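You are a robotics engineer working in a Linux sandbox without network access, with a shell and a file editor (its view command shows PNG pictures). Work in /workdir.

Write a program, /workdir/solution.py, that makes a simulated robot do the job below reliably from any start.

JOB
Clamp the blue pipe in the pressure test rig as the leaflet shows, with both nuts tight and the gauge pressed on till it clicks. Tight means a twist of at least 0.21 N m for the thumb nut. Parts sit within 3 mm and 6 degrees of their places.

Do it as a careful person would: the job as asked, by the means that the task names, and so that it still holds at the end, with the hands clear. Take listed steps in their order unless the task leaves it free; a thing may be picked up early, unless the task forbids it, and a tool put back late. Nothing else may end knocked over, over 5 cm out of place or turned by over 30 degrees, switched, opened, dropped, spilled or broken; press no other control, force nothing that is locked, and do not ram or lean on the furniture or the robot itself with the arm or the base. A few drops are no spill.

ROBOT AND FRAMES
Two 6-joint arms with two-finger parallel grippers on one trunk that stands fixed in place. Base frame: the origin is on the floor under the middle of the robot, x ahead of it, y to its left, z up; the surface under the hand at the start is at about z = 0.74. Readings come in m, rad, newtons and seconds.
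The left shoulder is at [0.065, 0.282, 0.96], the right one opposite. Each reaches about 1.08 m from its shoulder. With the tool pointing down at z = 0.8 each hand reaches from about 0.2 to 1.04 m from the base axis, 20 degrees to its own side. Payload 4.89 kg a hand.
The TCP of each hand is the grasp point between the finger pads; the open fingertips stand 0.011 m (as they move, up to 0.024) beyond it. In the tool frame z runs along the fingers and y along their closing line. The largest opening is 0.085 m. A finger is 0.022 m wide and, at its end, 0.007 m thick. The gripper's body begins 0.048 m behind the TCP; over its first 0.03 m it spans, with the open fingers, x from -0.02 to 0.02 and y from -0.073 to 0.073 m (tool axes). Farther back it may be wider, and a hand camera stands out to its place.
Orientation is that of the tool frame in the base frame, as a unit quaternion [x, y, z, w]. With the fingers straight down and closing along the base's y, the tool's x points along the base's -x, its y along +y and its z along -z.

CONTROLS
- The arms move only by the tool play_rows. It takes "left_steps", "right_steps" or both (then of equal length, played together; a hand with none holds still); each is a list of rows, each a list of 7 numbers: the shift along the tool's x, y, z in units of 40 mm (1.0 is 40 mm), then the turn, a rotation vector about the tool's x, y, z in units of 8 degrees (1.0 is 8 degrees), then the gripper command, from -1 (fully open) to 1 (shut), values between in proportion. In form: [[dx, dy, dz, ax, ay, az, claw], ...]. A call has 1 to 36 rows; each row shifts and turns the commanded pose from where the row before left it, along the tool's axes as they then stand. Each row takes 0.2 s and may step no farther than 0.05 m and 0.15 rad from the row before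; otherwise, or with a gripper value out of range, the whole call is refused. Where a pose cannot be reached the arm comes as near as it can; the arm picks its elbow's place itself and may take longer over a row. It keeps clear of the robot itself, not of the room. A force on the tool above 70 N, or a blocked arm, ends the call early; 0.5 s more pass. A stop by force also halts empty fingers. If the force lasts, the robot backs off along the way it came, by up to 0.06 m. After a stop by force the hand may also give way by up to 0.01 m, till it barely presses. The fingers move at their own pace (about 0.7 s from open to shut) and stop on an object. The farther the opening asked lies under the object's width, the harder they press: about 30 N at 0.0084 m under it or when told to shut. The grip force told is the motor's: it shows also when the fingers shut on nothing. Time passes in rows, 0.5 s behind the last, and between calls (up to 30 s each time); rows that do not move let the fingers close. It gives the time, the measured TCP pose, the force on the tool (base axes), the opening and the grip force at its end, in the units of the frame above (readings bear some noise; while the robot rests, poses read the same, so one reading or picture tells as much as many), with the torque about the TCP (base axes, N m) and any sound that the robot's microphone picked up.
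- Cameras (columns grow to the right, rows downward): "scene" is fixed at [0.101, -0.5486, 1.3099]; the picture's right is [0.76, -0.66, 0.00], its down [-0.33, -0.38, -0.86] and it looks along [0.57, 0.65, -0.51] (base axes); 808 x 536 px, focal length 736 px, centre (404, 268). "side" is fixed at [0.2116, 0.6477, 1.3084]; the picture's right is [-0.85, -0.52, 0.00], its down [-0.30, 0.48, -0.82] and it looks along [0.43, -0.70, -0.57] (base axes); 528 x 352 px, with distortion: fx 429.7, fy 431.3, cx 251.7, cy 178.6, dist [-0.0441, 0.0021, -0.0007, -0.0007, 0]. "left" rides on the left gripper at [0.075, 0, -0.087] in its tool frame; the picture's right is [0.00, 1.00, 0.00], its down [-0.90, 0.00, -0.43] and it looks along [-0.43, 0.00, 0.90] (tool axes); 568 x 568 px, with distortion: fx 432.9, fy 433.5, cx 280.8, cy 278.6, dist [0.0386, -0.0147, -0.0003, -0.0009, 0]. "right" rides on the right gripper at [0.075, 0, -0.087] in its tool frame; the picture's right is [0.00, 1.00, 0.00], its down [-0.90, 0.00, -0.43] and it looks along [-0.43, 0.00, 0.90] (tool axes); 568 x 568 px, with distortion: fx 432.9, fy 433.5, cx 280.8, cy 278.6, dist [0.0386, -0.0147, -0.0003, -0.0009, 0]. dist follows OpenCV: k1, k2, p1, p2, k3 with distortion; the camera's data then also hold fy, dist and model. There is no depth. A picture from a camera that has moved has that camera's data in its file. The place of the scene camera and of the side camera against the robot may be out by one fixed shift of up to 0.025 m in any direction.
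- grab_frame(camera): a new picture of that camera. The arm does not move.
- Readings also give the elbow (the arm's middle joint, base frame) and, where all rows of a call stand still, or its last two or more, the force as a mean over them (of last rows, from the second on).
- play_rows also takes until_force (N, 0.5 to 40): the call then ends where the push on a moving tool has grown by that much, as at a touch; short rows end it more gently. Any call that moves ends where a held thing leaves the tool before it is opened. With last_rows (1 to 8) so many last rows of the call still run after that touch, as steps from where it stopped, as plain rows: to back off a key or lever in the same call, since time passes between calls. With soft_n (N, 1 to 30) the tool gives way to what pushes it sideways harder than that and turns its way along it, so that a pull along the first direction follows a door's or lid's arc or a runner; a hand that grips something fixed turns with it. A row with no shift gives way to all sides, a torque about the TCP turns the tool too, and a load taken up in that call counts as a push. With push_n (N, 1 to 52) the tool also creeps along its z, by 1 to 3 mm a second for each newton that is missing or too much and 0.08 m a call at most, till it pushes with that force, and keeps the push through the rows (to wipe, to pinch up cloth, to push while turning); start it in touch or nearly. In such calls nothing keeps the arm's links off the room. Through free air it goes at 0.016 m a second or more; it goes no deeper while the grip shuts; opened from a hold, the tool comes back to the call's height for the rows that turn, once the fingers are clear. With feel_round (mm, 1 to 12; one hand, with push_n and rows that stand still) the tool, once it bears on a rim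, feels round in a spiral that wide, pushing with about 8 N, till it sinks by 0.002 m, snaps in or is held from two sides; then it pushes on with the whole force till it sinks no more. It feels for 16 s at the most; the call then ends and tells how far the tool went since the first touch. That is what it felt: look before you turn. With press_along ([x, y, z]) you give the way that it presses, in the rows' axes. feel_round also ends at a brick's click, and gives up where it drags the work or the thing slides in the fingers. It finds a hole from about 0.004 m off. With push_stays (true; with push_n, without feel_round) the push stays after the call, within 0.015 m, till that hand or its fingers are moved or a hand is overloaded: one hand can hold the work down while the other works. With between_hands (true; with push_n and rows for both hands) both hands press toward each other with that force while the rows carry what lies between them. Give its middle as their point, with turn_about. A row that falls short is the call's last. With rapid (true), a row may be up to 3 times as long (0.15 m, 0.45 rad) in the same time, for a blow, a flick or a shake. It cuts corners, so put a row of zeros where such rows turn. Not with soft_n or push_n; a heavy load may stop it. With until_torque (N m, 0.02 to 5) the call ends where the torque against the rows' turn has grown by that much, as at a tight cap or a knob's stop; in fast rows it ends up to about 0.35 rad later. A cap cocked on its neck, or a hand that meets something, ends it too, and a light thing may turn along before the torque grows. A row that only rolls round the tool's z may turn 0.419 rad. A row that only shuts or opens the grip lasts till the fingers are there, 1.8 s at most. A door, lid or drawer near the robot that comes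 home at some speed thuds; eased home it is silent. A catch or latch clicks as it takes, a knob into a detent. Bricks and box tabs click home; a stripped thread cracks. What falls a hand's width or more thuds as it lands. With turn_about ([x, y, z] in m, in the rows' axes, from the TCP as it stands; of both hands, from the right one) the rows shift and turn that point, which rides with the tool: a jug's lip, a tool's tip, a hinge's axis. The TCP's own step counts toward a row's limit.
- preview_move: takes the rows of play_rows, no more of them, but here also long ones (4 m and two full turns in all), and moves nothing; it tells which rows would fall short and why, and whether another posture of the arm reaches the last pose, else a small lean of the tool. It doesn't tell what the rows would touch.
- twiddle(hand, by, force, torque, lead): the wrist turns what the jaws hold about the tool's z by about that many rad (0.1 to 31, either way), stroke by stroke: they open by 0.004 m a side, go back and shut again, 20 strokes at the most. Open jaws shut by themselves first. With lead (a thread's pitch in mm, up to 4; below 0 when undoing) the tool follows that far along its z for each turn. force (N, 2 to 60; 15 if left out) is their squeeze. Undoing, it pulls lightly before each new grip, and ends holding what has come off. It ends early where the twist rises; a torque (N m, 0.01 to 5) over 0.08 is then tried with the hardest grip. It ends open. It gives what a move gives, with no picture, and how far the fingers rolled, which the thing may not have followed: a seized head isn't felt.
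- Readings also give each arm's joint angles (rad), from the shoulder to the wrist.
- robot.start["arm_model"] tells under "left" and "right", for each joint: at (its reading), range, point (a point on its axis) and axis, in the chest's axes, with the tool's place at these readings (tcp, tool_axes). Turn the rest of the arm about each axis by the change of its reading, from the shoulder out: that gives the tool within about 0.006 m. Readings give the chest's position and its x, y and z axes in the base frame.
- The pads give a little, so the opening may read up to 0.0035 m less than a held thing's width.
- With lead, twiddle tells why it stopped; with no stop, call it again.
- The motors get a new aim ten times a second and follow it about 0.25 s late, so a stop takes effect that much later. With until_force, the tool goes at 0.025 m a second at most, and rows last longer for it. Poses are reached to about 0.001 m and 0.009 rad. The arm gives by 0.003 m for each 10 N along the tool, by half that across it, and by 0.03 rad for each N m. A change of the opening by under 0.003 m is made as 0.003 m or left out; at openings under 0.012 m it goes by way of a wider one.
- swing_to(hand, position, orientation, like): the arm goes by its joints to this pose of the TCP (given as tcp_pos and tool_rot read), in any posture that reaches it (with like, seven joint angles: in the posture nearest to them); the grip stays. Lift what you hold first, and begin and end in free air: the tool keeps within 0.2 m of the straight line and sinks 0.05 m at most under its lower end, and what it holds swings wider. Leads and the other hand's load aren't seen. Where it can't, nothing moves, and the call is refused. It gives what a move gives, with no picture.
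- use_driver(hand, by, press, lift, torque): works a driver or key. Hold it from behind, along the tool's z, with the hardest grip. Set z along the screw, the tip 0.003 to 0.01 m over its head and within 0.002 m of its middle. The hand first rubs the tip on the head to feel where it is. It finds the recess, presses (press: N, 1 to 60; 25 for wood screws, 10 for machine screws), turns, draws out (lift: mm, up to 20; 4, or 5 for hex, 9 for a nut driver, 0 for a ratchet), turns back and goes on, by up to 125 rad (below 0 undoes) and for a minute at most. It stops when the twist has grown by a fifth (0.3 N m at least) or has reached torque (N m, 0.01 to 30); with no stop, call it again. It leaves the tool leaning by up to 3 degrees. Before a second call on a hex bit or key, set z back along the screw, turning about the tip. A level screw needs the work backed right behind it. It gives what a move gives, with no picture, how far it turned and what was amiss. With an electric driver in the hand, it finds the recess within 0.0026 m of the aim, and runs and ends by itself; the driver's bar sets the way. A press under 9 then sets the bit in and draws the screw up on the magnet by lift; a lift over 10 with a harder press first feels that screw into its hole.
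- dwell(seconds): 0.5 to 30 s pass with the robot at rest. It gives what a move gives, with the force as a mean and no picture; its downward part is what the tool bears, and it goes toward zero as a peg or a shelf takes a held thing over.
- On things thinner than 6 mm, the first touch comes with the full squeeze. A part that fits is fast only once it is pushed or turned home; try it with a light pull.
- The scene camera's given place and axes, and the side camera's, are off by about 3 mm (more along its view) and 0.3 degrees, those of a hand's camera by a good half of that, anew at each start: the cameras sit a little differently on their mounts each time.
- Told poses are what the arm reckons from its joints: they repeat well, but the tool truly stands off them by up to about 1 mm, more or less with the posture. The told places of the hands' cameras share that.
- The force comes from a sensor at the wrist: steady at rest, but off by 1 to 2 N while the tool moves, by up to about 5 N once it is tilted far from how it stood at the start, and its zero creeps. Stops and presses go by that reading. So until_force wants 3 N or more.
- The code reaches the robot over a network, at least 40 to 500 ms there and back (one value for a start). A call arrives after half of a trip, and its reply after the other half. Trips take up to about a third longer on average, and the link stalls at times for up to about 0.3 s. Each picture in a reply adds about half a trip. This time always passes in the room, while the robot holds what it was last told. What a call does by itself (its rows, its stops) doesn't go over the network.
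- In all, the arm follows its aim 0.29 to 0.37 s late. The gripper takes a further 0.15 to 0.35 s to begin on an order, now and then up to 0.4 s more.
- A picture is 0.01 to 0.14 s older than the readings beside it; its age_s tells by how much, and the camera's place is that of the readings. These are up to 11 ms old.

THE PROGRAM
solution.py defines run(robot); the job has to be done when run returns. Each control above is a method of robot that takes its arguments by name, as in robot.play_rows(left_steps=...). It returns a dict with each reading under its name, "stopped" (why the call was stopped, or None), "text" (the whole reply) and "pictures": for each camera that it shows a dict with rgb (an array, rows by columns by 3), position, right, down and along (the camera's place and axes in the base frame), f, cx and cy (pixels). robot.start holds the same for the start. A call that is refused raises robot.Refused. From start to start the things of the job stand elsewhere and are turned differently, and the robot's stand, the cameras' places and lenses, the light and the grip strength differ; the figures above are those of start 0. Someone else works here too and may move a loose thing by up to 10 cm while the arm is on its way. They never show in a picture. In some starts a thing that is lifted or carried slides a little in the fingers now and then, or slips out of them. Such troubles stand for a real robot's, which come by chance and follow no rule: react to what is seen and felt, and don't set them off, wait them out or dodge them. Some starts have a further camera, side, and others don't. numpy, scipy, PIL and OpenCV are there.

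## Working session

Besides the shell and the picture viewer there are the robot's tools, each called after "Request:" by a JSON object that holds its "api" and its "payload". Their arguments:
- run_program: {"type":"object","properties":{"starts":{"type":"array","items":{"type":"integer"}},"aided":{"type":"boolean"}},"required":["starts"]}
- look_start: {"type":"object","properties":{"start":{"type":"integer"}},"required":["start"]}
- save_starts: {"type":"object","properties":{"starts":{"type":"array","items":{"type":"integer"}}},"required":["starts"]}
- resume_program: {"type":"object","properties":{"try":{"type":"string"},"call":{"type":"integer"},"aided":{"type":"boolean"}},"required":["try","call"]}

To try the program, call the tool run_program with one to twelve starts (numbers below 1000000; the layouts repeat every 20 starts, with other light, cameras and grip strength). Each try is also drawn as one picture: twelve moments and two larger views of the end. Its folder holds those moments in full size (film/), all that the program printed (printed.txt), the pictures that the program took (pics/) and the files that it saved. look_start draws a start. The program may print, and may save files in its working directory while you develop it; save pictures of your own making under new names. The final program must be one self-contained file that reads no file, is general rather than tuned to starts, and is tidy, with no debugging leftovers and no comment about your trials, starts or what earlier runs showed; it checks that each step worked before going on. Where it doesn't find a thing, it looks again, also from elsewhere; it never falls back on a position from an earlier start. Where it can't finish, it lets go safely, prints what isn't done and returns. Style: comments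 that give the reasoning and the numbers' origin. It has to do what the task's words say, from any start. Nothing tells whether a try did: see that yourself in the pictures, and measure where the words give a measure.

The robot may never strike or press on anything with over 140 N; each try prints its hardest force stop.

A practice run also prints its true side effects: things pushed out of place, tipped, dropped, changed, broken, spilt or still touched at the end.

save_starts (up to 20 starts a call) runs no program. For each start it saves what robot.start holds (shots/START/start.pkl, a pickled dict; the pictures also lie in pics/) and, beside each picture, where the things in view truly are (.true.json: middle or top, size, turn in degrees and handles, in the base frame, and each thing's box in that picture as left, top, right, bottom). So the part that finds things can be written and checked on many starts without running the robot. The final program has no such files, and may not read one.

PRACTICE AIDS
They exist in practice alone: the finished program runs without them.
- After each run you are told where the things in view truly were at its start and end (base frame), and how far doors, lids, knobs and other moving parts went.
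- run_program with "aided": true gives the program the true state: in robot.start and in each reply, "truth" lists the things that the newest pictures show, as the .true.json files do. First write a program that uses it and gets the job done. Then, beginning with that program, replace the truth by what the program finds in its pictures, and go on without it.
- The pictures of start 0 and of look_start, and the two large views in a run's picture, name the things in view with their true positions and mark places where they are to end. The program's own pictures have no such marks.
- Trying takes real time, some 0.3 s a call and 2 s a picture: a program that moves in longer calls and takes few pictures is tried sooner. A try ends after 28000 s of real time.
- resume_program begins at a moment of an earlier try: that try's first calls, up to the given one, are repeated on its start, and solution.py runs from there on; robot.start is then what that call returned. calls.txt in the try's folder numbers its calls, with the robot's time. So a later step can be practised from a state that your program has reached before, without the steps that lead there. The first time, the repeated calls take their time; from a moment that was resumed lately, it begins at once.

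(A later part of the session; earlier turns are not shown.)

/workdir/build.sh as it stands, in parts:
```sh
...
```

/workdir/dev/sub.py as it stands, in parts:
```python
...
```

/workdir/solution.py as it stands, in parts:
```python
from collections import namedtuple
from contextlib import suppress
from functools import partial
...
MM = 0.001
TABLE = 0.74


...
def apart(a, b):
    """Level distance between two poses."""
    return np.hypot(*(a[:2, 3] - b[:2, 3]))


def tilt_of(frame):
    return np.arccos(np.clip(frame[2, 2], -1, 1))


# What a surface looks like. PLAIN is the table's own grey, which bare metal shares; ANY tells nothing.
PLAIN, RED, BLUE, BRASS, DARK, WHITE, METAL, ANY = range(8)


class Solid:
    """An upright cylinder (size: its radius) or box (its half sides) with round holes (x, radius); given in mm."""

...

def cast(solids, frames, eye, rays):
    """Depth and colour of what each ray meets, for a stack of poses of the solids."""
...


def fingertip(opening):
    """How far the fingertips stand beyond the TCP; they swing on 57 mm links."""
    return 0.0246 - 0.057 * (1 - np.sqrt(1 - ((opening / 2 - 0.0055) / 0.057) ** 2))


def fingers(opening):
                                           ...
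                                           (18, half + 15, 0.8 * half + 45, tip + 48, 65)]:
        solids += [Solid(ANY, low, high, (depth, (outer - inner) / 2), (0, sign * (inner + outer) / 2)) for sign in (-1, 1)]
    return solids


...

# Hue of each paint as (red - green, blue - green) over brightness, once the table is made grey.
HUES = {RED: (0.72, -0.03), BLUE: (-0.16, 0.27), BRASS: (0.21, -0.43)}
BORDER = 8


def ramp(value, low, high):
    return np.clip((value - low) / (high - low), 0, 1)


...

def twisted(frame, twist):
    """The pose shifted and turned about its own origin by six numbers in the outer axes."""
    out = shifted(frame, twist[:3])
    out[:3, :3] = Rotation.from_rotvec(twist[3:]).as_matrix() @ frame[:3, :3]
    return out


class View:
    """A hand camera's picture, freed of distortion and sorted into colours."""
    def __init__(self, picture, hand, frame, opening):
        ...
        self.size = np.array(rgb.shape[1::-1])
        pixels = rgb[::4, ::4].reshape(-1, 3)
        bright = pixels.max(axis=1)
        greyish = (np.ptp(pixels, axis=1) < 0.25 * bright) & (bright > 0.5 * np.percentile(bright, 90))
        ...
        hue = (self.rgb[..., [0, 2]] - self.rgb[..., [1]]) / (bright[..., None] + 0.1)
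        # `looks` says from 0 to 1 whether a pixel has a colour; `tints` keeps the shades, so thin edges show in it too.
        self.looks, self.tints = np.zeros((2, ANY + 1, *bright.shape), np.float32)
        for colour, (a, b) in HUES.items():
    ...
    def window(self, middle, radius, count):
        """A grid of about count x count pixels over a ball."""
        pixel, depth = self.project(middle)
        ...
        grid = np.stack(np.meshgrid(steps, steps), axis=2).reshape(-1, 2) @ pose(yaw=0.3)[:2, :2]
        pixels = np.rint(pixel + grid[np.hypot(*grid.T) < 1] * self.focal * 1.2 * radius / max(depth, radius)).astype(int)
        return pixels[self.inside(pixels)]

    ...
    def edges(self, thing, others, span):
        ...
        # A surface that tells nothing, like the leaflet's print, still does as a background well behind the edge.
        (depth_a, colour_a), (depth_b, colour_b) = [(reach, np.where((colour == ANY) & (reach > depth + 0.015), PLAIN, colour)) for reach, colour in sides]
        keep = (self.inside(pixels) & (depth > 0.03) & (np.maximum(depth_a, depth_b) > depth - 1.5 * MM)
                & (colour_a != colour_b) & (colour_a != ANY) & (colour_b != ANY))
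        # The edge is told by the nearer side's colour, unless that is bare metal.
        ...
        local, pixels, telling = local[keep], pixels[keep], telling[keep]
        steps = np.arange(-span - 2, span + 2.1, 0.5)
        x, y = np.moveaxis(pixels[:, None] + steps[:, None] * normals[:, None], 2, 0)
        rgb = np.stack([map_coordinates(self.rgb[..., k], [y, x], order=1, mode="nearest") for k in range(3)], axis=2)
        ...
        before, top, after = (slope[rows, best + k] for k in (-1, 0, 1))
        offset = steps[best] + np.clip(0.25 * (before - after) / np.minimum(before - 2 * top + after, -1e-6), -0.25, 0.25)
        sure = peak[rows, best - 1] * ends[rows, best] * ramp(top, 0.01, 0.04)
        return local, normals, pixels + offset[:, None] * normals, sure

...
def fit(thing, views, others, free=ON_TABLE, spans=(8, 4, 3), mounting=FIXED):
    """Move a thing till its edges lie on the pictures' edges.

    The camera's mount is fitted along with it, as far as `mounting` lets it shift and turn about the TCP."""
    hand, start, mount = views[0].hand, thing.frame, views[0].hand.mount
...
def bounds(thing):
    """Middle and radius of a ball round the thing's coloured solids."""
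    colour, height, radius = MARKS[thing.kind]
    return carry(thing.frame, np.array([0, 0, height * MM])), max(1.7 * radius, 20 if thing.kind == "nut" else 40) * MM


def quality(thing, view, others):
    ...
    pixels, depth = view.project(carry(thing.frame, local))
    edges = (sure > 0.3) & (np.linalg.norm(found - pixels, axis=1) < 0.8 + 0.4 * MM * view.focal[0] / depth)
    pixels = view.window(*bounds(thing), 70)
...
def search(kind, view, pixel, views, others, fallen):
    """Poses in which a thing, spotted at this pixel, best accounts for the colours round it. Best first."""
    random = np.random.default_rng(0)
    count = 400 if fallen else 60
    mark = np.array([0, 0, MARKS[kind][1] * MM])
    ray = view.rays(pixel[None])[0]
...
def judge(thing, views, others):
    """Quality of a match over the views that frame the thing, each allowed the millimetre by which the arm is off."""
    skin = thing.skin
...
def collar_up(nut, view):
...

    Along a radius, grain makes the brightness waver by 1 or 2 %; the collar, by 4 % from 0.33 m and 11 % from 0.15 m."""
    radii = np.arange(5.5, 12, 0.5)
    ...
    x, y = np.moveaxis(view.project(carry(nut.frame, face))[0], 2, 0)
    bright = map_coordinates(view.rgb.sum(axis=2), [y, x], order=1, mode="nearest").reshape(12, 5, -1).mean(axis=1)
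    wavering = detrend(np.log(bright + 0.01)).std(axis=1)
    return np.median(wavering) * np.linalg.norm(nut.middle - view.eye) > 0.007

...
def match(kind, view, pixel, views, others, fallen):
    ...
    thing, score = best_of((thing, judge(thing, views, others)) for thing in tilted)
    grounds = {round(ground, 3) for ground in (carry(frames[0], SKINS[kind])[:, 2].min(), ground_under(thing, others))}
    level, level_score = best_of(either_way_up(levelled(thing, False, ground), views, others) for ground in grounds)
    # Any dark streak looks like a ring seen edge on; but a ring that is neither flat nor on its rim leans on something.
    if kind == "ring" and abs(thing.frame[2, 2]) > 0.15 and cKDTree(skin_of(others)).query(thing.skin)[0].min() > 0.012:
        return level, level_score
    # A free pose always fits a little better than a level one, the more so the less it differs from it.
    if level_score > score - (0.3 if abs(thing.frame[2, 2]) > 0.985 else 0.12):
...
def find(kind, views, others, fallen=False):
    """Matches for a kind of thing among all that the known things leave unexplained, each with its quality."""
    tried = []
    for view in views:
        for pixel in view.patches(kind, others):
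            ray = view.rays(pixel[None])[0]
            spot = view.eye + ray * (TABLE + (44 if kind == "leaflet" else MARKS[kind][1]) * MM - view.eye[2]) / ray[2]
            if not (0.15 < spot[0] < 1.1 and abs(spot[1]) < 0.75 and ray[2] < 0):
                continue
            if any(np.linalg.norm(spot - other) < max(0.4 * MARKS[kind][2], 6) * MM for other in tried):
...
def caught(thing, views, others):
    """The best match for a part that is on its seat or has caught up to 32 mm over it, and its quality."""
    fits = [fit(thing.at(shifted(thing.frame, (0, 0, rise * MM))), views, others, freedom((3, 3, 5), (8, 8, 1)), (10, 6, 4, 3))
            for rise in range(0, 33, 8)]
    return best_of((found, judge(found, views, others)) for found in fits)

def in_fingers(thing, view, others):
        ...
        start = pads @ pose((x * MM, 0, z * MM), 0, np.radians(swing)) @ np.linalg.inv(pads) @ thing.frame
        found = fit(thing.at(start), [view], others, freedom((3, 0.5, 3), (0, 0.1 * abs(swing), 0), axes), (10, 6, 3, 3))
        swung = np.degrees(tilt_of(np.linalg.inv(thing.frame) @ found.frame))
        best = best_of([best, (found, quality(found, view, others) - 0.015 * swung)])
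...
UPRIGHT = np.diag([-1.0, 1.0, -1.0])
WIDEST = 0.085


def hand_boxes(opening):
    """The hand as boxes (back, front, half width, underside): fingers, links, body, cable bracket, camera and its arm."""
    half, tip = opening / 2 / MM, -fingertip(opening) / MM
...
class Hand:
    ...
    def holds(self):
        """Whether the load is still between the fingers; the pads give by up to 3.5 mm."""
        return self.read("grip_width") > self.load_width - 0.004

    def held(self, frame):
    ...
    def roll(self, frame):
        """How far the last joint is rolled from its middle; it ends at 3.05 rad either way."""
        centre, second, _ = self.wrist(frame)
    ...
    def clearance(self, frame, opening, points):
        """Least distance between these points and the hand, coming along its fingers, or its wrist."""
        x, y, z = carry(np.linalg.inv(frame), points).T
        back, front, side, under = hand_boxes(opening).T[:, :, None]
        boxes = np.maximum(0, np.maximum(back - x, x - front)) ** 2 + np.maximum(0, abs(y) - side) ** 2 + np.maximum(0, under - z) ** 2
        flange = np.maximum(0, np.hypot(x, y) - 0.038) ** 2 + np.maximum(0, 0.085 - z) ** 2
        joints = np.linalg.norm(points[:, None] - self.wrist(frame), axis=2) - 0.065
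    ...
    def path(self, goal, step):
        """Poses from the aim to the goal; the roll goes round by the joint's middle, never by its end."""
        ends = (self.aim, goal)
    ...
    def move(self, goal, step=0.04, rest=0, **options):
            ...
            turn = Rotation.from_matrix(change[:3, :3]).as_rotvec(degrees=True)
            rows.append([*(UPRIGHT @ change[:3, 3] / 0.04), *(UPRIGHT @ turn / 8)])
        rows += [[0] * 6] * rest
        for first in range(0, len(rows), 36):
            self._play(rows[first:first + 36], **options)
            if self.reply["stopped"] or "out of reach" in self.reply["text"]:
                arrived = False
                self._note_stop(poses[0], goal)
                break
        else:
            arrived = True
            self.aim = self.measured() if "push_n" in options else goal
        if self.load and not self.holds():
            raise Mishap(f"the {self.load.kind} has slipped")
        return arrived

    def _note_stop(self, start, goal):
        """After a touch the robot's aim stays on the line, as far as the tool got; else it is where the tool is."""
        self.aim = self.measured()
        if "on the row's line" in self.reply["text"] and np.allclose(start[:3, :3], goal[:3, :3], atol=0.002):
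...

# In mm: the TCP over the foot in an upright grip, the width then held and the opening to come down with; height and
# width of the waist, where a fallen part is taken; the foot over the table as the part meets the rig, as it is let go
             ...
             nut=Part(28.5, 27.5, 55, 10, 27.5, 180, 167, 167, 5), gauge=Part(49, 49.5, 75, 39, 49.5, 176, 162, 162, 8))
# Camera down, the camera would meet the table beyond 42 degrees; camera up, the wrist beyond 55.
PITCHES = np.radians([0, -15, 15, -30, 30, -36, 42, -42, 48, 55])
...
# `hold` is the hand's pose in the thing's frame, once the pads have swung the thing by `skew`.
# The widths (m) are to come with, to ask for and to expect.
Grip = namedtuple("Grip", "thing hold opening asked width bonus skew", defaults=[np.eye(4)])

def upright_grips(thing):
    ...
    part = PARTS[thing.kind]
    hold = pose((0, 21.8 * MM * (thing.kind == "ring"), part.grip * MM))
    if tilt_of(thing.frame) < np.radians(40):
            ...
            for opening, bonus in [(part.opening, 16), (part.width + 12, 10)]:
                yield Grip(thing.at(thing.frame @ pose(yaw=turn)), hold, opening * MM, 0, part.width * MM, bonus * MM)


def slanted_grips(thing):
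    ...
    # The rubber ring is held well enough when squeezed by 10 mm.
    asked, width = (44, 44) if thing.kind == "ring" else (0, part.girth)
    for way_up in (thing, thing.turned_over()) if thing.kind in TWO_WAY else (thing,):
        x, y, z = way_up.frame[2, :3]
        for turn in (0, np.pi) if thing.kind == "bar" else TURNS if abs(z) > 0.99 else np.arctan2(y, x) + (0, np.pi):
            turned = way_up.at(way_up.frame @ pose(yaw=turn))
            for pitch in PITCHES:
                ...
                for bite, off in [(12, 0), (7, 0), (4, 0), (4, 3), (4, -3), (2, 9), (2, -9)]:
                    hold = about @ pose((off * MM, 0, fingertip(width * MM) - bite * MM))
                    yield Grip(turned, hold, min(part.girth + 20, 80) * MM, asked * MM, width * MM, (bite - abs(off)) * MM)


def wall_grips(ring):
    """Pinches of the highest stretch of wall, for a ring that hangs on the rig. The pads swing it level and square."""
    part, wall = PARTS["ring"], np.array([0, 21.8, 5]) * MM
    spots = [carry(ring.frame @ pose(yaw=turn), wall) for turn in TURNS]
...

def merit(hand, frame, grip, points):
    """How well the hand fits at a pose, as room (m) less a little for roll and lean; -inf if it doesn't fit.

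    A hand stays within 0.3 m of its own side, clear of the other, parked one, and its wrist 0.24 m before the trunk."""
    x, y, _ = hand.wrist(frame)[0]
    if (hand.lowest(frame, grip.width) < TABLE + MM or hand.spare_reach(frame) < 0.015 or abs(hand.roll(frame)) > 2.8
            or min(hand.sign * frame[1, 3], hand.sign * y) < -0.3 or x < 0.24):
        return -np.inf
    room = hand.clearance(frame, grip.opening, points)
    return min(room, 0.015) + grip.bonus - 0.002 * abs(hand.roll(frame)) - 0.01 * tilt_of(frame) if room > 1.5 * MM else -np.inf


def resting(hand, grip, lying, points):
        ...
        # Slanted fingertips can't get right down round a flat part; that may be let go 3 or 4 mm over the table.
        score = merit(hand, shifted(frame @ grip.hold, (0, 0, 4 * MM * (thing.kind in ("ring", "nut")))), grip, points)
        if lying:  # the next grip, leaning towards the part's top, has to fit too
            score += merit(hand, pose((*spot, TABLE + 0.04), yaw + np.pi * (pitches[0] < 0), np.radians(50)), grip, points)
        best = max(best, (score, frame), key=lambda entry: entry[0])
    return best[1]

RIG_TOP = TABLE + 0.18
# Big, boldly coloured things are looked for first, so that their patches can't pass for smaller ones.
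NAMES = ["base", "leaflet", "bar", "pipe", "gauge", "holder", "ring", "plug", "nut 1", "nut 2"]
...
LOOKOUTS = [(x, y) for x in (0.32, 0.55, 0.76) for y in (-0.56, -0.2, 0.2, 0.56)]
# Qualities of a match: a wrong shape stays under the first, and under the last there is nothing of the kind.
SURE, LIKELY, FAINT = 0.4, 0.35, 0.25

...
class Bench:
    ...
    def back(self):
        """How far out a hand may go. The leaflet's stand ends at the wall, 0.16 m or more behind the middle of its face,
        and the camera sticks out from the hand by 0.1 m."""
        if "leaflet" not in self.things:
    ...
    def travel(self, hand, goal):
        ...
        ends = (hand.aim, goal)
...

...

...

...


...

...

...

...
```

Request:
{"api": "resume_program", "payload": {"try": "034_start8", "call": 574, "aided": true}}

```text
start 8: the program ran to its end; ended at 1567 s after 126 calls; force stops 0; side effects: rig nut0 was dropped, not set down; rig gauge was dropped, not set down; picture: runs/035_start8/film.png
truly, at the start (base frame, m): pipe test base middle [0.683, 0.124, 0.83], turned -99.0 degrees; seal ring middle [0.634, 0.259, 0.745], turned -152.0 degrees; water pipe middle [0.443, -0.009, 0.795], turned -99.0 degrees; end plug middle [0.575, 0.116, 0.766], turned -82.0 degrees; clamp bar middle [0.542, -0.017, 0.746], turned 102.0 degrees; thumb nut middle [0.436, -0.091, 0.747], turned 53.0 degrees; thumb nut middle [0.607, -0.168, 0.747], turned -120.0 degrees; pressure gauge middle [0.743, -0.193, 0.765], turned -144.0 degrees; gauge holder middle [0.66, -0.26, 0.751], turned -90.0 degrees; leaflet middle [0.9, 0.101, 0.873], turned -88.0 degrees
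truly, at the end (base frame, m): pipe test base middle [0.683, 0.124, 0.83], turned -98.0 degrees; seal ring middle [0.683, 0.124, 0.763], turned 115.0 degrees; water pipe middle [0.683, 0.124, 0.823], turned -115.0 degrees; end plug middle [0.683, 0.124, 0.89], turned -76.0 degrees; clamp bar middle [0.683, 0.123, 0.894], turned 81.0 degrees; thumb nut middle [0.69, 0.17, 0.907], turned -8.0 degrees; thumb nut middle [0.676, 0.077, 0.907], turned -50.0 degrees; pressure gauge middle [0.683, 0.124, 0.925], turned -116.0 degrees
PLAN gauge left direct False thing tilt 90 hand [0.3741 0.1968 0.7738] yaw -20 tilt 0.0 pitch 0 opening 0.070 room 0.236 bonus 0.012
  CAUGHT gauge q 0.19 [ 0.5029 -0.0778  0.7651] yaw 59 tilt 81.6
PLAN gauge left direct False thing tilt 63 hand [ 0.4823 -0.1115  0.7763] yaw 57 tilt 15.0 pitch -15 opening 0.070 room 0.143 bonus 0.012
The pipe is clamped, both nuts are tight and the gauge has clicked on.
turns cpu 32
```

```bash
cd /workdir && ./build.sh && awk 'length>120{c++; print FILENAME": "NR": "length}END{print c}' solution.py | tail -80 | tr '\n' ' '; python3 -m pyflakes solution.py 2>&1 | head; python3 -m black --version 2>&1 | head -1; python3 -m pycodestyle --version 2>&1 | head -1
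```

```text
solution.py: 159: 129 solution.py: 163: 123 solution.py: 165: 130 solution.py: 171: 134 solution.py: 203: 124 solution.py: 319: 122 solution.py: 349: 155 solution.py: 369: 122 solution.py: 500: 122 solution.py: 516: 121 solution.py: 578: 127 solution.py: 594: 121 solution.py: 606: 122 solution.py: 684: 135 solution.py: 841: 123 solution.py: 848: 131 solution.py: 854: 128 solution.py: 866: 128 solution.py: 887: 123 solution.py: 925: 121 solution.py: 935: 130 solution.py: 961: 134 solution.py: 986: 122 solution.py: 1015: 122 solution.py: 1033: 130 solution.py: 1052: 130 solution.py: 1067: 121 solution.py: 1137: 133 solution.py: 1200: 129 solution.py: 1231: 131 solution.py: 1345: 122 31 
python3.13: No module named pyflakes
python3.13: No module named black
python3.13: No module named pycodestyle
```

View /workdir/runs/035_start8/film.png

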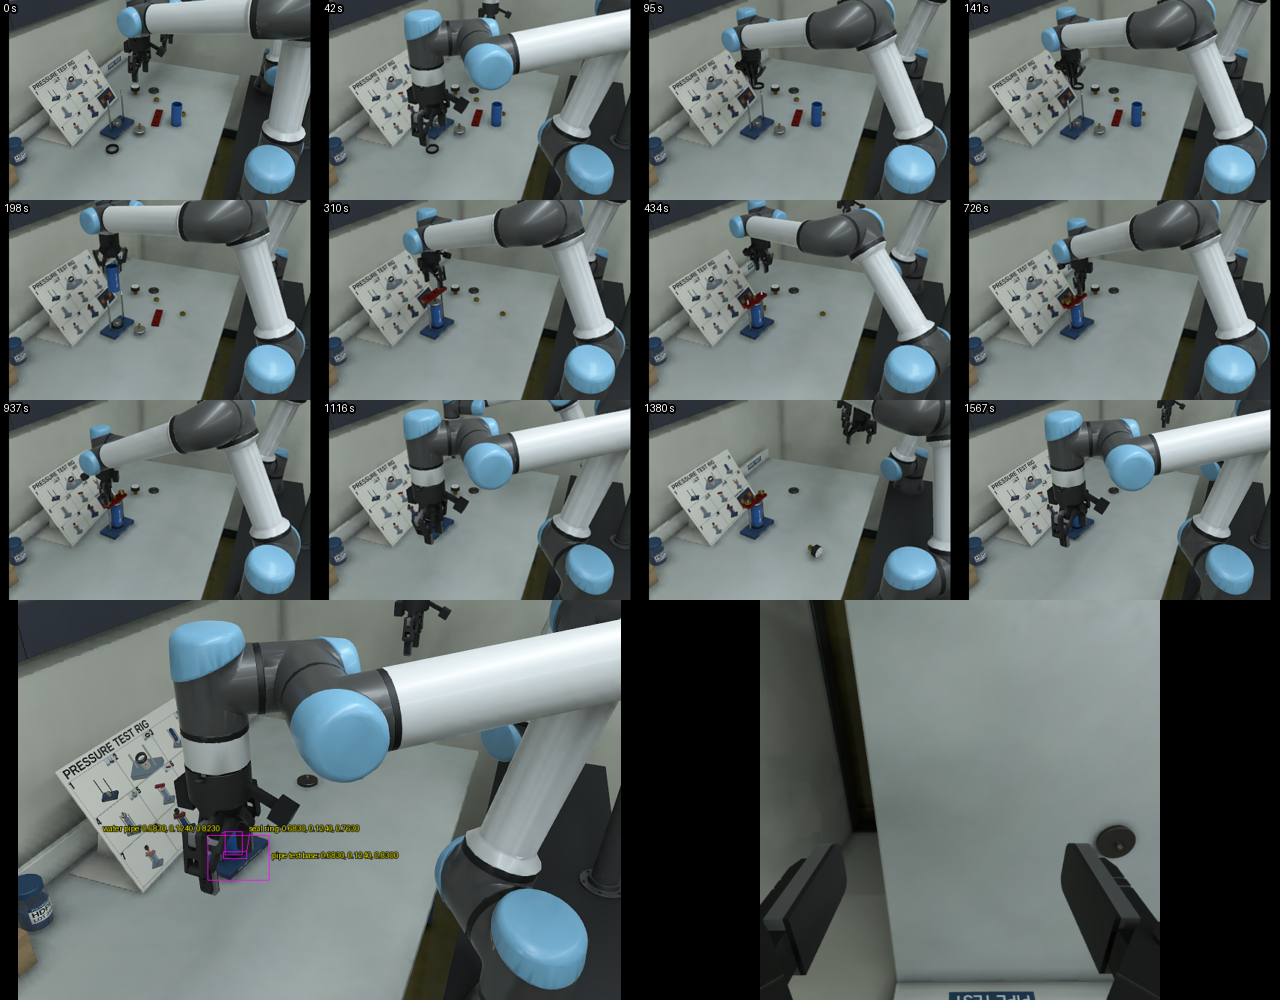

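```bash
cd /workdir && cp -r src src_backup_035 && python3 - <<'E'
import sys; sys.path.insert(0,'dev')
from sub import sub
A,B,C,D,E_,F,G=['src/'+n+'.py' for n in 'a_geometry b_shapes c_vision d_hand e_grips f_bench g_job'.split()]
sub(A,'from collections import namedtuple\n','''"""Clamp the blue pipe in the pressure test rig.

The leaflet's order: seal ring over the spigot, pipe on the ring, end plug in the pipe, clamp bar over the two rods,
a thumb nut on each rod and both tightened, and last the gauge pressed on to the plug's nipple till it clicks.

The fits leave about a millimetre, far less than the fixed cameras can be out by, so only the hand cameras are used.
Every thing is a few cylinders and boxes. It is spotted by its colour and then measured by laying its edges on those
in the pictures. A part is looked at before it is taken, in the fingers, and in the rig; one that was moved, has slid
or has fallen is found again, stood up or handed over if need be, and fitted as before.

Lengths are in m and angles in rad, unless a comment or the factor MM says otherwise.
"""
from collections import namedtuple
''')
sub(A,'''TABLE = 0.74
''','''TABLE = 0.74  # the height of the surface under the hands, as the robot's data give it
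''')
sub(A,'''    """Level distance between two poses."""
    return np.hypot(*(a[:2, 3] - b[:2, 3]))


def tilt_of(frame):
    return np.arccos(np.clip(frame[2, 2], -1, 1))
''','''    """Level distance between two poses."""
    return np.hypot(*(a[:2, 3] - b[:2, 3]))


def tilt_of(frame):
    return np.arccos(np.clip(frame[2, 2], -1, 1))


def twisted(frame, twist):
    """The pose shifted and turned about its own origin by six numbers in the outer axes."""
    out = shifted(frame, twist[:3])
    out[:3, :3] = Rotation.from_rotvec(twist[3:]).as_matrix() @ frame[:3, :3]
    return out
''')
sub(C,'''def twisted(frame, twist):
    """The pose shifted and turned about its own origin by six numbers in the outer axes."""
    out = shifted(frame, twist[:3])
    out[:3, :3] = Rotation.from_rotvec(twist[3:]).as_matrix() @ frame[:3, :3]
    return out


''','')
s=open(B).read(); a=s.index('RODS = '); b=s.index('def cast(')
s=s[:a]+'''RODS = (-47, 47)  # mm along the base plate
# Sizes in mm, measured from the things' outlines in close pictures; the odd tenths allow for rounded edges.
# The pads are those of the open gripper. The leaflet leans back by 60 degrees and is known by its view from above.
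SHAPES = {
    "pads": [Solid(DARK, -10.9, 26.4, (11, 0.5), (-0.75, y)) for y in (-43.1, 43.1)],
    "base": [Solid(BLUE, 2, 17, (74.8, 41.8)), Solid(BLUE, 0, 18, (74, 41)), Solid(ANY, 18, 46, 20),
             *(Solid(ANY, 18, 150, 4.5, (x, 0)) for x in RODS), *(Solid(METAL, 150, 179.7, 3.8, (x, 0)) for x in RODS)],
    "ring": [Solid(DARK, 0.3, 9.8, 26.8, holes=[(0, 20)])],
    "pipe": [Solid(BLUE, 0.5, 109.6, 24.8, holes=[(0, 20.5)])],
    "plug": [Solid(METAL, 0, 14, 19.5), Solid(DARK, 14, 17.4, 27), Solid(METAL, 17.4, 22.3, 26.95),
             Solid(METAL, 22.3, 24, 24.5), Solid(BRASS, 24, 50.3, 4.7)],
    "bar": [Solid(RED, 0.9, 11.8, (63.5, 17.8), holes=[(-47, 5), (0, 6), (47, 5)])],
    "nut": [Solid(BRASS, 0, 4.3, 9, holes=[(0, 4.2)]), Solid(BRASS, 4.3, 14.5, 13.78, holes=[(0, 4.2)])],
    "gauge": [Solid(BRASS, 0, 18, 10.5), Solid(BRASS, 18, 28, 7), Solid(DARK, 28, 49.9, 24.6),
              Solid(WHITE, 49, 50, 22.6)],
    "holder": [Solid(DARK, 0, 8, 30), Solid(ANY, 8, 22, 4.5)],
    "leaflet": [Solid(ANY, -3, -0.3, (153, 210), (104, 134)), Solid(METAL, -1, -0.2, (38, 65)),
                Solid(BLUE, -1, -0.1, (34, 60.5)), Solid(RED, -1, 0, (14.5, 51)), Solid(DARK, -1, 0.1, 20),
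                *(Solid(BRASS, -1, 0.1, 10.5, (0, y)) for y in (-38, 38))],
}
# The colours by which a thing is spotted, and the height and rough radius (mm) of the patch that has them.
MARKS = dict(base=([BLUE], 15, 65), leaflet=([BLUE], 0, 45), bar=([RED], 6, 38), pipe=([BLUE], 55, 35),
             gauge=([DARK, WHITE], 39, 24), holder=([DARK], 5, 30), ring=([DARK], 5, 20), plug=([BRASS], 38, 7),
             nut=([BRASS], 9, 14))
TWO_WAY = ("ring", "pipe", "bar")  # the same either way up
SKINS = {kind: np.vstack([(0, 0, 0)] + [solid.skin() for solid in solids]) for kind, solids in SHAPES.items()}


'''+s[b:]
open(B,'w').write(s)
sub(B,'''    """How far the fingertips stand beyond the TCP; they swing on 57 mm links."""''',
 '''    """How far the fingertips stand beyond the TCP: from 11 mm when open to 24 mm when shut, on 57 mm links."""''')
sub(B,'''        solids += [Solid(ANY, low, high, (depth, (outer - inner) / 2), (0, sign * (inner + outer) / 2)) for sign in (-1, 1)]
''','''        middle = (inner + outer) / 2
        solids += [Solid(ANY, low, high, (depth, outer - middle), (0, y)) for y in (-middle, middle)]
''')
sub(C,'''# Hue of each paint as (red - green, blue - green) over brightness, once the table is made grey.
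HUES = {RED: (0.72, -0.03), BLUE: (-0.16, 0.27), BRASS: (0.21, -0.43)}
BORDER = 8
''','''# Each paint's hue as it reads in pictures whose table is made grey: (red - green, blue - green) over brightness.
HUES = {RED: (0.72, -0.03), BLUE: (-0.16, 0.27), BRASS: (0.21, -0.43)}
BORDER = 8  # pixels at a picture's rim, which undoing the distortion leaves blank or smeared
''')
sub(C,'''def ramp(value, low, high):
''','''def ramp(value, low, high):
    """A soft threshold: 0 at `low`, 1 at `high`."""
''')
sub(C,'''        pixels = rgb[::4, ::4].reshape(-1, 3)
''','''        # Most bright, greyish pixels are table. Dividing by them takes out the light and the camera's colour cast.
        pixels = rgb[::4, ::4].reshape(-1, 3)
''')
sub(C,'''        # `looks` says from 0 to 1 whether a pixel has a colour; `tints` keeps the shades, so thin edges show in it too.
''','''        # `looks` says from 0 to 1 whether a pixel has a colour; `tints` keeps the shades, so thin edges show in it.
        # The ramps lie about half way between the table (no hue, brightness 1) and the paint, rubber or dial.
''')
sub(C,'''        pixels = np.rint(pixel + grid[np.hypot(*grid.T) < 1] * self.focal * 1.2 * radius / max(depth, radius)).astype(int)
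''','''        grid = grid[np.hypot(*grid.T) < 1]
        pixels = np.rint(pixel + grid * self.focal * 1.2 * radius / max(depth, radius)).astype(int)
''')
sub(C,'''        """A grid of about count x count pixels over a ball."""''','''        """A grid of about count x count pixels over a ball, set askew so that no straight edge falls between rows."""''')
sub(C,'''        (depth_a, colour_a), (depth_b, colour_b) = [(reach, np.where((colour == ANY) & (reach > depth + 0.015), PLAIN, colour)) for reach, colour in sides]
''','''        (depth_a, colour_a), (depth_b, colour_b) = [
            (reach, np.where((colour == ANY) & (reach > depth + 0.015), PLAIN, colour)) for reach, colour in sides]
''')
sub(C,'''        steps = np.arange(-span - 2, span + 2.1, 0.5)
''','''        # Across the edge, take the steepest step at which that colour ends, rather a near one than a far one.
        steps = np.arange(-span - 2, span + 2.1, 0.5)
''')
sub(C,'''        offset = steps[best] + np.clip(0.25 * (before - after) / np.minimum(before - 2 * top + after, -1e-6), -0.25, 0.25)
        sure = peak[rows, best - 1] * ends[rows, best] * ramp(top, 0.01, 0.04)
''','''        vertex = 0.25 * (before - after) / np.minimum(before - 2 * top + after, -1e-6)  # of a parabola through these
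        offset = steps[best] + np.clip(vertex, -0.25, 0.25)
        sure = peak[rows, best - 1] * ends[rows, best] * ramp(top, 0.01, 0.04)  # grain alone makes steps of 0.01
''')
sub(C,'''    """Move a thing till its edges lie on the pictures' edges.

    The camera's mount is fitted along with it, as far as `mounting` lets it shift and turn about the TCP."""''',
'''    """Move a thing till its edges lie on the pictures' edges, looking for them within ever fewer pixels.

    This is least squares in which far misses count less and less. The camera's mount is fitted along with the
    thing, as far as `mounting` lets it shift and turn about the TCP."""''')
sub(C,'''    colour, height, radius = MARKS[thing.kind]
    return carry(thing.frame, np.array([0, 0, height * MM])), max(1.7 * radius, 20 if thing.kind == "nut" else 40) * MM
''','''    _, height, radius = MARKS[thing.kind]
    return carry(thing.frame, np.array([0, 0, height * MM])), max(1.7 * radius, 20 if thing.kind == "nut" else 40) * MM
''')
sub(C,'''    edges = (sure > 0.3) & (np.linalg.norm(found''','''    # An edge may miss by the blur (0.8 pixels) and by what the shapes leave out (0.4 mm).
    edges = (sure > 0.3) & (np.linalg.norm(found''')
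sub(C,'''    """Poses in which a thing, spotted at this pixel, best accounts for the colours round it. Best first."""''',
'''    """Poses in which a thing, spotted at this pixel, best accounts for the colours round it. Best first.

    Random poses are scored, and the best tenth is scattered again, ever more finely. A fallen thing may lie
    any way up, on the table or on what is known behind the pixel."""''')
sub(C,'''    """Quality of a match over the views that frame the thing, each allowed the millimetre by which the arm is off."""''',
'''    """Quality of a match over the views that frame the thing, each allowed the little by which the arm is off."""''')
sub(C,'''    Along a radius, grain makes the brightness waver by 1 or 2 %; the collar, by 4 % from 0.33 m and 11 % from 0.15 m."""''',
'''    Along a radius, grain makes the brightness waver by 1 or 2 %. The collar makes it 4 % from 0.33 m and 11 % from
    0.15 m, so the limit is half of that, by distance."""''')
sub(C,'''    bright = map_coordinates(view.rgb.sum(axis=2), [y, x], order=1, mode="nearest").reshape(12, 5, -1).mean(axis=1)
''','''    bright = map_coordinates(view.rgb.sum(axis=2), [y, x], order=1, mode="nearest")
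    bright = bright.reshape(12, 5, -1).mean(axis=1)
''')
sub(C,'''    grounds = {round(ground, 3) for ground in (carry(frames[0], SKINS[kind])[:, 2].min(), ground_under(thing, others))}
''','''    grounds = {round(carry(frames[0], SKINS[kind])[:, 2].min(), 3), round(ground_under(thing, others), 3)}
''')
sub(C,'''    # Any dark streak looks like a ring seen edge on; but a ring that is neither flat nor on its rim leans on something.
    if kind == "ring" and abs(thing.frame[2, 2]) > 0.15 and cKDTree(skin_of(others)).query(thing.skin)[0].min() > 0.012:
        return level, level_score
''','''    # Any dark streak looks like a ring seen edge on; but a ring that isn't flat or on its rim leans on something.
    if kind == "ring" and abs(thing.frame[2, 2]) > 0.15:
        if cKDTree(skin_of(others)).query(thing.skin)[0].min() > 0.012:
            return level, level_score
''')
sub(C,'''    tried = []
    for view in views:
        for pixel in view.patches(kind, others):
            ray = view.rays(pixel[None])[0]
            spot = view.eye + ray * (TABLE + (44 if kind == "leaflet" else MARKS[kind][1]) * MM - view.eye[2]) / ray[2]
            if not (0.15 < spot[0] < 1.1 and abs(spot[1]) < 0.75 and ray[2] < 0):
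''','''    height = TABLE + (44 if kind == "leaflet" else MARKS[kind][1]) * MM
    tried = []
    for view in views:
        for pixel in view.patches(kind, others):
            ray = view.rays(pixel[None])[0]
            spot = view.eye + ray * (height - view.eye[2]) / ray[2]
            if not (0.15 < spot[0] < 1.1 and abs(spot[1]) < 0.68 and ray[2] < 0):  # off the table or out of reach
''')
sub(C,'''    fits = [fit(thing.at(shifted(thing.frame, (0, 0, rise * MM))), views, others, freedom((3, 3, 5), (8, 8, 1)), (10, 6, 4, 3))
            for rise in range(0, 33, 8)]
''','''    raised = [thing.at(shifted(thing.frame, (0, 0, rise * MM))) for rise in range(0, 33, 8)]
    fits = [fit(guess, views, others, freedom((3, 3, 5), (8, 8, 1)), (10, 6, 4, 3)) for guess in raised]
''')
sub(C,'''        found = fit(thing.at(start), [view], others, freedom((3, 0.5, 3), (0, 0.1 * abs(swing), 0), axes), (10, 6, 3, 3))
''','''        free = freedom((3, 0.5, 3), (0, 0.1 * abs(swing), 0), axes)
        found = fit(thing.at(start), [view], others, free, (10, 6, 3, 3))
''')
sub(D,'''    """The hand as boxes (back, front, half width, underside): fingers, links, body, cable bracket, camera and its arm."""''',
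'''    """The hand as boxes (back, front, half width, underside), from the robot's data and its pictures:
    fingers, lower and upper links, body, cable bracket, camera and the camera's arm."""''')
sub(D,'''        boxes = np.maximum(0, np.maximum(back - x, x - front)) ** 2 + np.maximum(0, abs(y) - side) ** 2 + np.maximum(0, under - z) ** 2
''','''        boxes = sum(np.maximum(0, gap) ** 2 for gap in (np.maximum(back - x, x - front), abs(y) - side, under - z))
''')
sub(D,'''        """Least distance between these points and the hand, coming along its fingers, or its wrist."""''',
'''        """Least distance between these points and the hand, coming along its fingers, or its wrist.

        The flange is 0.038 m in radius and begins 0.085 m up; the wrist's joints count as balls of 0.065 m."""''')
sub(D,'''        """Poses from the aim to the goal; the roll goes round by the joint's middle, never by its end."""''',
'''        """Poses from the aim to the goal, just under a row's 0.15 rad apart at most.

        The roll goes round by the joint's middle, never by its end."""''')
sub(D,'''            rows.append([*(UPRIGHT @ change[:3, 3] / 0.04), *(UPRIGHT @ turn / 8)])
''','''            rows.append([*(UPRIGHT @ change[:3, 3] / 0.04), *(UPRIGHT @ turn / 8)])  # in the rows' own units
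''')
sub(D,'''        for first in range(0, len(rows), 36):
            self._play(rows[first:first + 36], **options)
            if self.reply["stopped"] or "out of reach" in self.reply["text"]:
                arrived = False
                self._note_stop(poses[0], goal)
                break
        else:
            arrived = True
            self.aim = self.measured() if "push_n" in options else goal
''','''        arrived = True
        while rows and arrived:
            self._play(rows[:36], **options)
            rows, arrived = rows[36:], not self.reply["stopped"] and "out of reach" not in self.reply["text"]
        if arrived:
            self.aim = self.measured() if "push_n" in options else goal
        else:
            self._note_stop(poses[0], goal)
''')
s=open(E_).read(); a=s.index('# In mm: the TCP'); b=s.index('# Camera down')
s=s[:a]+'''# How each part is handled, in mm; the numbers follow from the shapes and from the fingertips' reach.
#   grip: the TCP over the foot in an upright grip; width: what is then held; opening: what the fingers come down with
#   waist, girth: height and width at which a fallen part is taken
#   entry, released, seated: the foot over the table as the part meets the rig, as it is let go and as it sits
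#   push: the force (N) at which lowering ends, well over the sensor's 2 N of error and far under what moves the rig
# The ring is let go on the spigot's top, where the inner finger has to stop, and slides the rest of the way.
Part = namedtuple("Part", "grip width opening waist girth entry released seated push")
PARTS = {
    "ring": Part(28.4, 8.5, 22, 5, 54, 46, 42, 18, 6),
    "pipe": Part(100, 48.5, 75, 80, 49, 46, 28, 28, 12),
    "plug": Part(53.5, 9.6, 40, 19, 54, 138, 124, 124, 10),
    "bar": Part(26, 36, 60, 6, 36, 180, 148, 148, 8),
    "nut": Part(28.5, 27.5, 55, 10, 27.5, 180, 167, 167, 5),
    "gauge": Part(49, 49.5, 75, 39, 49.5, 176, 162, 162, 8),
}
RING_WALL = np.array([0, 21.8, 5]) * MM  # where the TCP stands as a flat finger inside and one outside pinch the ring
'''+s[b:]
open(E_,'w').write(s)
sub(E_,'''# The widths (m) are to come with, to ask for and to expect.
''','''# The widths (m) are to come with, to ask for and to expect; `bonus` (m) is what the grip is worth in room.
''')
sub(E_,'''hold = pose((0, 21.8 * MM * (thing.kind == "ring"), part.grip * MM))''','''hold = pose((0, RING_WALL[1] * (thing.kind == "ring"), part.grip * MM))''')
sub(E_,'''                yield Grip(thing.at(thing.frame @ pose(yaw=turn)), hold, opening * MM, 0, part.width * MM, bonus * MM)
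''','''                yield Grip(thing.at(thing.frame @ pose(yaw=turn)), hold, opening * MM, 0, part.width * MM, bonus * MM)
''')
sub(E_,'''    asked, width = (44, 44) if thing.kind == "ring" else (0, part.girth)
''','''    asked, width = (44 * MM, 44 * MM) if thing.kind == "ring" else (0, part.girth * MM)
    opening = min(part.girth + 20, 80) * MM
''')
sub(E_,'''        for turn in (0, np.pi) if thing.kind == "bar" else TURNS if abs(z) > 0.99 else np.arctan2(y, x) + (0, np.pi):
''','''        turns = TURNS if abs(z) > 0.99 else np.arctan2(y, x) + (0, np.pi)
        for turn in (0, np.pi) if thing.kind == "bar" else turns:
''')
sub(E_,'''                    hold = about @ pose((off * MM, 0, fingertip(width * MM) - bite * MM))
                    yield Grip(turned, hold, min(part.girth + 20, 80) * MM, asked * MM, width * MM, (bite - abs(off)) * MM)
''','''                    hold = about @ pose((off * MM, 0, fingertip(width) - bite * MM))
                    yield Grip(turned, hold, opening, asked, width, (bite - abs(off)) * MM)
''')
s=open(E_).read(); a=s.index('    part, wall = PARTS["ring"]'); b=s.index('def merit(')
s=s[:a]+'''    spots = [carry(ring.frame @ pose(yaw=turn), RING_WALL) for turn in TURNS]
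    swivels, pitches = np.radians([[0, -15, 15, -30, 30], [0, -20, 20, -35, 35]])
    for spot, swivel, side, pitch in product(spots, swivels, (1, -1), pitches):
        lower = max(other[2] for other in spots) - spot[2]
        if lower < 4 * MM:
            x, y, _ = side * (spot - ring.middle)
            wall = RING_WALL * (1, side, 1)
            skew = np.linalg.inv(ring.frame) @ pose(spot, np.arctan2(-x, y) + swivel) @ pose(-wall)
            hold = pose(wall, 0, pitch) @ pose((0, 0, fingertip(0) - 2 * MM))
            yield Grip(ring, hold, PARTS["ring"].opening * MM, 0, 0.01, -lower - 0.01 * abs(swivel), skew)


'''+s[b:]
open(E_,'w').write(s)
sub(E_,'''    A hand stays within 0.3 m of its own side, clear of the other, parked one, and its wrist 0.24 m before the trunk."""
    x, y, _ = hand.wrist(frame)[0]
    if (hand.lowest(frame, grip.width) < TABLE + MM or hand.spare_reach(frame) < 0.015 or abs(hand.roll(frame)) > 2.8
            or min(hand.sign * frame[1, 3], hand.sign * y) < -0.3 or x < 0.24):
        return -np.inf
    room = hand.clearance(frame, grip.opening, points)
    return min(room, 0.015) + grip.bonus - 0.002 * abs(hand.roll(frame)) - 0.01 * tilt_of(frame) if room > 1.5 * MM else -np.inf
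''','''    A hand crosses the middle by 0.3 m at most, which clears the parked one, and its wrist keeps off the shoulders."""
    x, y, _ = hand.wrist(frame)[0]
    roll = abs(hand.roll(frame))
    if (hand.lowest(frame, grip.width) < TABLE + MM or hand.spare_reach(frame) < 0.015 or roll > MOST_ROLL
            or min(hand.sign * frame[1, 3], hand.sign * y) < -0.3 or x < 0.24):
        return -np.inf
    room = hand.clearance(frame, grip.opening, points)
    return min(room, 0.015) + grip.bonus - 0.002 * roll - 0.01 * tilt_of(frame) if room > 1.5 * MM else -np.inf
''')
sub(D,'''WIDEST = 0.085
''','''WIDEST = 0.085
MOST_ROLL = 2.8  # the last joint ends at 3.05 rad either way
''')
sub(D,'''        """How far the last joint is rolled from its middle; it ends at 3.05 rad either way."""''','''        """How far the last joint is rolled from its middle."""''')
sub(E_,'''        score = merit(hand, shifted(frame @ grip.hold, (0, 0, 4 * MM * (thing.kind in ("ring", "nut")))), grip, points)
        if lying:  # the next grip, leaning towards the part's top, has to fit too
            score += merit(hand, pose((*spot, TABLE + 0.04), yaw + np.pi * (pitches[0] < 0), np.radians(50)), grip, points)
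''','''        gap = 4 * MM * (thing.kind in ("ring", "nut"))
        score = merit(hand, shifted(frame @ grip.hold, (0, 0, gap)), grip, points)
        if lying:  # the next grip, leaning towards the part's top, has to fit too
            leaning = pose((*spot, TABLE + 0.04), yaw + np.pi * (pitches[0] < 0), np.radians(50))
            score += merit(hand, leaning, grip, points)
''')
sub(F,'RIG_TOP = TABLE + 0.18\n','RIG_TOP = TABLE + 0.18  # the rods\' ends\n')
sub(F,'''# Qualities of a match: a wrong shape stays under the first, and under the last there is nothing of the kind.
''','''# Qualities of a match. A thing in plain view has 0.6 or more, a wrong shape stays under the first,
# and under the last there is nothing of the kind.
''')
sub(F,'''        """How far out a hand may go. The leaflet's stand ends at the wall, 0.16 m or more behind the middle of its face,
        and the camera sticks out from the hand by 0.1 m."""''','''        """How far out a hand may go. The leaflet's stand keeps the middle of its face 0.155 m or more from the wall,
        and the camera sticks out from the hand by 0.1 m."""''')
sub(F,'''        ends = (hand.aim, goal)
        hang = max(end[2, 3] - min(hand.lowest(end, 0), hand.held(end).skin[:, 2].min() if hand.load else np.inf) for end in ends)
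''','''        ends = (hand.aim, goal)
        hang = max(end[2, 3] - hand.lowest(end, 0) for end in ends)
        if hand.load:
            hang = max(hang, *(end[2, 3] - hand.held(end).skin[:, 2].min() for end in ends))
''')
sub(F,'''    def park(self, hand):
''','''    def park(self, hand):
        """Out to the hand's own side, high over the table and clear of the other arm's work."""
''')
sub(F,'''        if not hand.calibrated and "base" in self.things and self.reach(hand, self.things["base"].middle) > 0:
            # Seen from three sides, the rig stays in one place only if the camera's tilt is right.
            base = self.things["base"]
            views = [self.look_down(hand, base.middle, z, roll) for roll, z in [(-1.9, 1.0), (0, 0.97), (1.9, 1.0)]]
            self.things["base"] = fit(base, views, self.others("base"), spans=(8, 4, 3, 3), mounting=freedom((0.05,) * 3, (0.2,) * 3))
''','''        base = self.things.get("base")
        if base and not hand.calibrated and self.reach(hand, base.middle) > 0:
            # Seen from three sides, the rig stays in one place only if the camera's tilt, some 0.2 degrees off, is right.
            views = [self.look_down(hand, base.middle, z, roll) for roll, z in [(-1.9, 1.0), (0, 0.97), (1.9, 1.0)]]
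            mounting = freedom((0.05, 0.05, 0.05), (0.2, 0.2, 0.2))
            self.things["base"] = fit(base, views, self.others("base"), spans=(8, 4, 3, 3), mounting=mounting)
''')
sub(F,'''            # Seen from three sides, the rig stays in one place only if the camera's tilt, some 0.2 degrees off, is right.
''','''            # The camera's tilt is some 0.2 degrees off. Only the right one puts the rig in one place from three sides.
''')
sub(F,'''        self.travel(hand, hand.facing((np.clip(at[0], 0.3, self.back), at[1], z), roll))
''','''        """A picture from over a place, or from as near to that as the shoulders and the walls allow."""
        self.travel(hand, hand.facing((np.clip(at[0], 0.3, self.back), np.clip(at[1], -0.6, 0.6), z), roll))
''')
sub(F,'''            views += [self.look_down(hand, (x, hand.sign * 0.22), z) for x, z in [(0.38, 1.1), (0.56, 1.1), (0.72, 1.06)]]
''','''            for x, z in [(0.38, 1.1), (0.56, 1.1), (0.72, 1.06)]:
                views.append(self.look_down(hand, (x, hand.sign * 0.22), z))
''')
sub(F,'''        """Find a thing: where it was last, then ever farther afield. Every lead gets a close look from three sides."""
        last = self.things.get(name)
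        leads, followed, best = [last.middle] if last else [], [], (None, FAINT)
        lookouts = sorted(LOOKOUTS, key=lambda at: np.linalg.norm(at - (last.middle[:2] if last else np.array([0.6, 0]))))
''','''        """Find a thing: where it was last, then ever farther afield. Each lead gets a close look from three sides."""
        def distance(a, b):
            return np.hypot(a[0] - b[0], a[1] - b[1])

        kind, last = kind_of(name), self.things.get(name)
        leads, followed, best = [last.middle] if last else [], [], (None, FAINT)
        lookouts = sorted(LOOKOUTS, key=partial(distance, last.middle if last else (0.6, 0)))
''')
sub(F,'''            followed += [at[:2]] * close
            matches = [entry for entry in find(kind_of(name), views, self.others(), fallen=kind_of(name) in PARTS)
                       if entry[0].middle[0] < self.back + 0.04]
            if close and last and last.frame[2, 3] > TABLE + 0.015:
                matches.append(caught(last, views, self.others()))
            best = best_of([best] + [entry for entry in matches if close and np.linalg.norm(entry[0].middle[:2] - at[:2]) < 0.06])
            lead, score = best_of(entry for entry in matches
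                                  if all(np.linalg.norm(entry[0].middle[:2] - other) > 0.03 for other in followed))
''','''            matches = [entry for entry in find(kind, views, self.others(), fallen=kind in PARTS)
                       if entry[0].middle[0] < self.back + 0.04]
            if close:
                if last and last.frame[2, 3] > TABLE + 0.015:
                    matches.append(caught(last, views, self.others()))
                # Only what lies right under the hand has been seen from all three sides.
                best = best_of([best] + [entry for entry in matches if distance(entry[0].middle, at) < 0.06])
                followed.append(at)
            lead, score = best_of(entry for entry in matches
                                  if all(distance(entry[0].middle, other) > 0.03 for other in followed))
''')
sub(G,'''NUTS = {"nut 1": RODS[0], "nut 2": RODS[1]}
''','''NUTS = {"nut 1": RODS[0], "nut 2": RODS[1]}
''')
sub(G,'''# N m, round by round. 0.3 is about the most that the pads pass on; if they keep slipping, less is asked, but over the job's 0.21.
''','''# N m, round by round. 0.3 is about the most that the pads pass on; if they keep slipping, less is asked,
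# but always more than the job's 0.21.
''')
sub(G,'''        """A hand, a grip, and whether they bring the part to the rig; if not, they stand it up or hand it over first."""''',
'''        """A hand, a grip, and whether they bring the part to the rig; if not, they stand it up or hand it over."""''')
sub(G,'''        """Take a part, making sure from just over it and again with the fingers round it that it hasn't been moved."""''',
'''        """Take a part, making sure from just over it, and with the fingers round it, that it hasn't been moved."""''')
sub(G,'''        if abs(hand.grip(grip.asked) - grip.width) > 0.004:
''','''        if abs(hand.grip(grip.asked) - grip.width) > PAD_GIVE:
''')
sub(D,'''        """Whether the load is still between the fingers; the pads give by up to 3.5 mm."""
        return self.read("grip_width") > self.load_width - 0.004
''','''        """Whether the load is still between the fingers."""
        return self.read("grip_width") > self.load_width - PAD_GIVE
''')
sub(D,'''MOST_ROLL = 2.8''','''PAD_GIVE = 0.004  # the opening reads up to 3.5 mm less than what is held
MOST_ROLL = 2.8''')
sub(G,'if hand.grip(0) > 0.004:','if hand.grip(0) > PAD_GIVE:')
sub(G,'''        if score > max(SURE, judge(held, [view], others) + 0.15) and np.linalg.norm(found.skin - held.skin, axis=1).max() > 1.5 * MM:
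''','''        slide = np.linalg.norm(found.skin - held.skin, axis=1).max()
        if slide > 1.5 * MM and score > max(SURE, judge(held, [view], others) + 0.15):
''')
sub(G,'''    def check_load(self, hand):
''','''    def check_load(self, hand):
        """A picture that shows the load in the fingers."""
''')
sub(G,'''            host = self.fitted[HOSTS[name]]
            host = fit(host.at(base.frame @ host.frame), [view], self.others(HOSTS[name]) + held, freedom((0.3, 0.3, 0)), (3, 3))
''','''            host, others = self.fitted[HOSTS[name]], self.others(HOSTS[name]) + held
            host = fit(host.at(base.frame @ host.frame), [view], others, freedom((0.3, 0.3, 0)), (3, 3))
''')
sub(G,'''            frame = tool(part.released, turn)
            return min(hand.clearance(frame, opening, rods), 0.008) - 0.001 * abs(hand.roll(frame)) - (abs(hand.roll(frame)) > 2.8)
''','''            frame = tool(part.released, turn)
            roll = abs(hand.roll(frame))
            return min(hand.clearance(frame, opening, rods), 0.008) - 0.001 * roll - (roll > MOST_ROLL)
''')
sub(G,'''        top = hand.facing(self.seat("gauge", 212)[:3, 3] + (0, 0, fingertip(opening)))
''','''        top = hand.facing(self.seat("gauge")[:3, 3] + (0, 0, SHAPES["gauge"][-1].high + fingertip(opening)))
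''')
sub(G,'''        """Set the gauge on the nipple and push it home with the fingertips, 2 mm (some 7 N) at a time, till it clicks."""''',
'''        """Set the gauge on the nipple and push it with the fingertips, 2 mm (some 7 N) at a time, till it clicks."""''')
sub(G,'''    except GiveUp as trouble:
''','''    except Exception as trouble:  # whatever it was, the hand has put its load down by now
''')
E
./build.sh && python3 -c "import solution" && awk 'length>120{print NR": "$0}' solution.py; sed -n '/^class Job/,$p' solution.py | sed -n '95,150p'
```

```text
529:     drops = [cast(other.solids, other.frame[None], thing.middle, np.array([[0, 0.01, -1]]))[0].item() for other in others]
        """Open the fingers, taking the part to be at this pose till a look says otherwise."""
        load, hand.load = hand.load, None
        self.things[name] = load.at(frame)
        hand.grip(opening)
        if name == "ring":  # rubber can cling to a finger and come up with it
            hand.go(shifted(hand.aim, (0, 0, 0.03)), step=0.01)
            if hand.grip(0) > PAD_GIVE:
                del self.things[name]
                hand.load = load

    def set_down(self, hand, name, grip):
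        """Put the load on a free spot of the table, upright if the grip allows."""
        points = self.points()
        for rest in (resting(hand, grip, lying, points) for lying in (False, True)):
            if rest is not None:
                self.travel(hand, shifted(rest @ grip.hold, (0, 0, 0.04)))
                self.follow_load(hand, hand.look())
                # A part that has swung in the fingers is made level again, if the hand has room for that.
                level = shifted(rest @ np.linalg.inv(hand.load.frame), (0, 0, 0.015))
                if merit(hand, level, grip, points) > -np.inf:
                    hand.go(level)
                hand.move(at_height(hand.aim, TABLE + 0.015), step=0.003, until_force=4)
                return self.release(hand, name, grip.opening, rest)

    def unload(self, hand, name, grip):
        """Leave the hand empty, whatever has happened."""
        for attempt in range(4):
            if not hand.load:
                return
            with suppress(Mishap):
                hand.grip(grip.asked)
                if not hand.holds():
                    print(f"The {name} fell out of the fingers.")
                    below, seat = pose((*hand.held(hand.aim).middle[:2], TABLE)), self.seat(name)
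                    self.things[name], hand.load = hand.load.at(seat if apart(below, seat) < 0.01 else below), None
                elif attempt < 2:
                    self.set_down(hand, name, grip)
                else:  # it can't be carried anywhere: lower it on to whatever is under it
                    hand.move(at_height(hand.aim, TABLE), step=0.005, until_force=5)
                    self.release(hand, name, WIDEST, hand.held(hand.aim).frame)
        hand.load = None

    def sight_rig(self, view, name):
        """Measure the rig anew from right over it, so that the arm's own small errors cancel."""
        held = [view.hand.held(view.frame)] if view.hand.load else []
        others = self.others("base") + held
        base = fit(self.things["base"], [view], others, freedom((2, 2, 0), (0, 0, 2)), (8, 4, 3))
        if quality(base, view, others) < FAINT:
            raise Mishap("the rig is not where it was")
        self.things["base"] = base
        if name in HOSTS:
            host, others = self.fitted[HOSTS[name]], self.others(HOSTS[name]) + held
            host = fit(host.at(base.frame @ host.frame), [view], others, freedom((0.3, 0.3, 0)), (3, 3))
            self.fitted[HOSTS[name]] = host.at(np.linalg.inv(base.frame) @ host.frame)

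    def lower(self, hand, goal, force):
```

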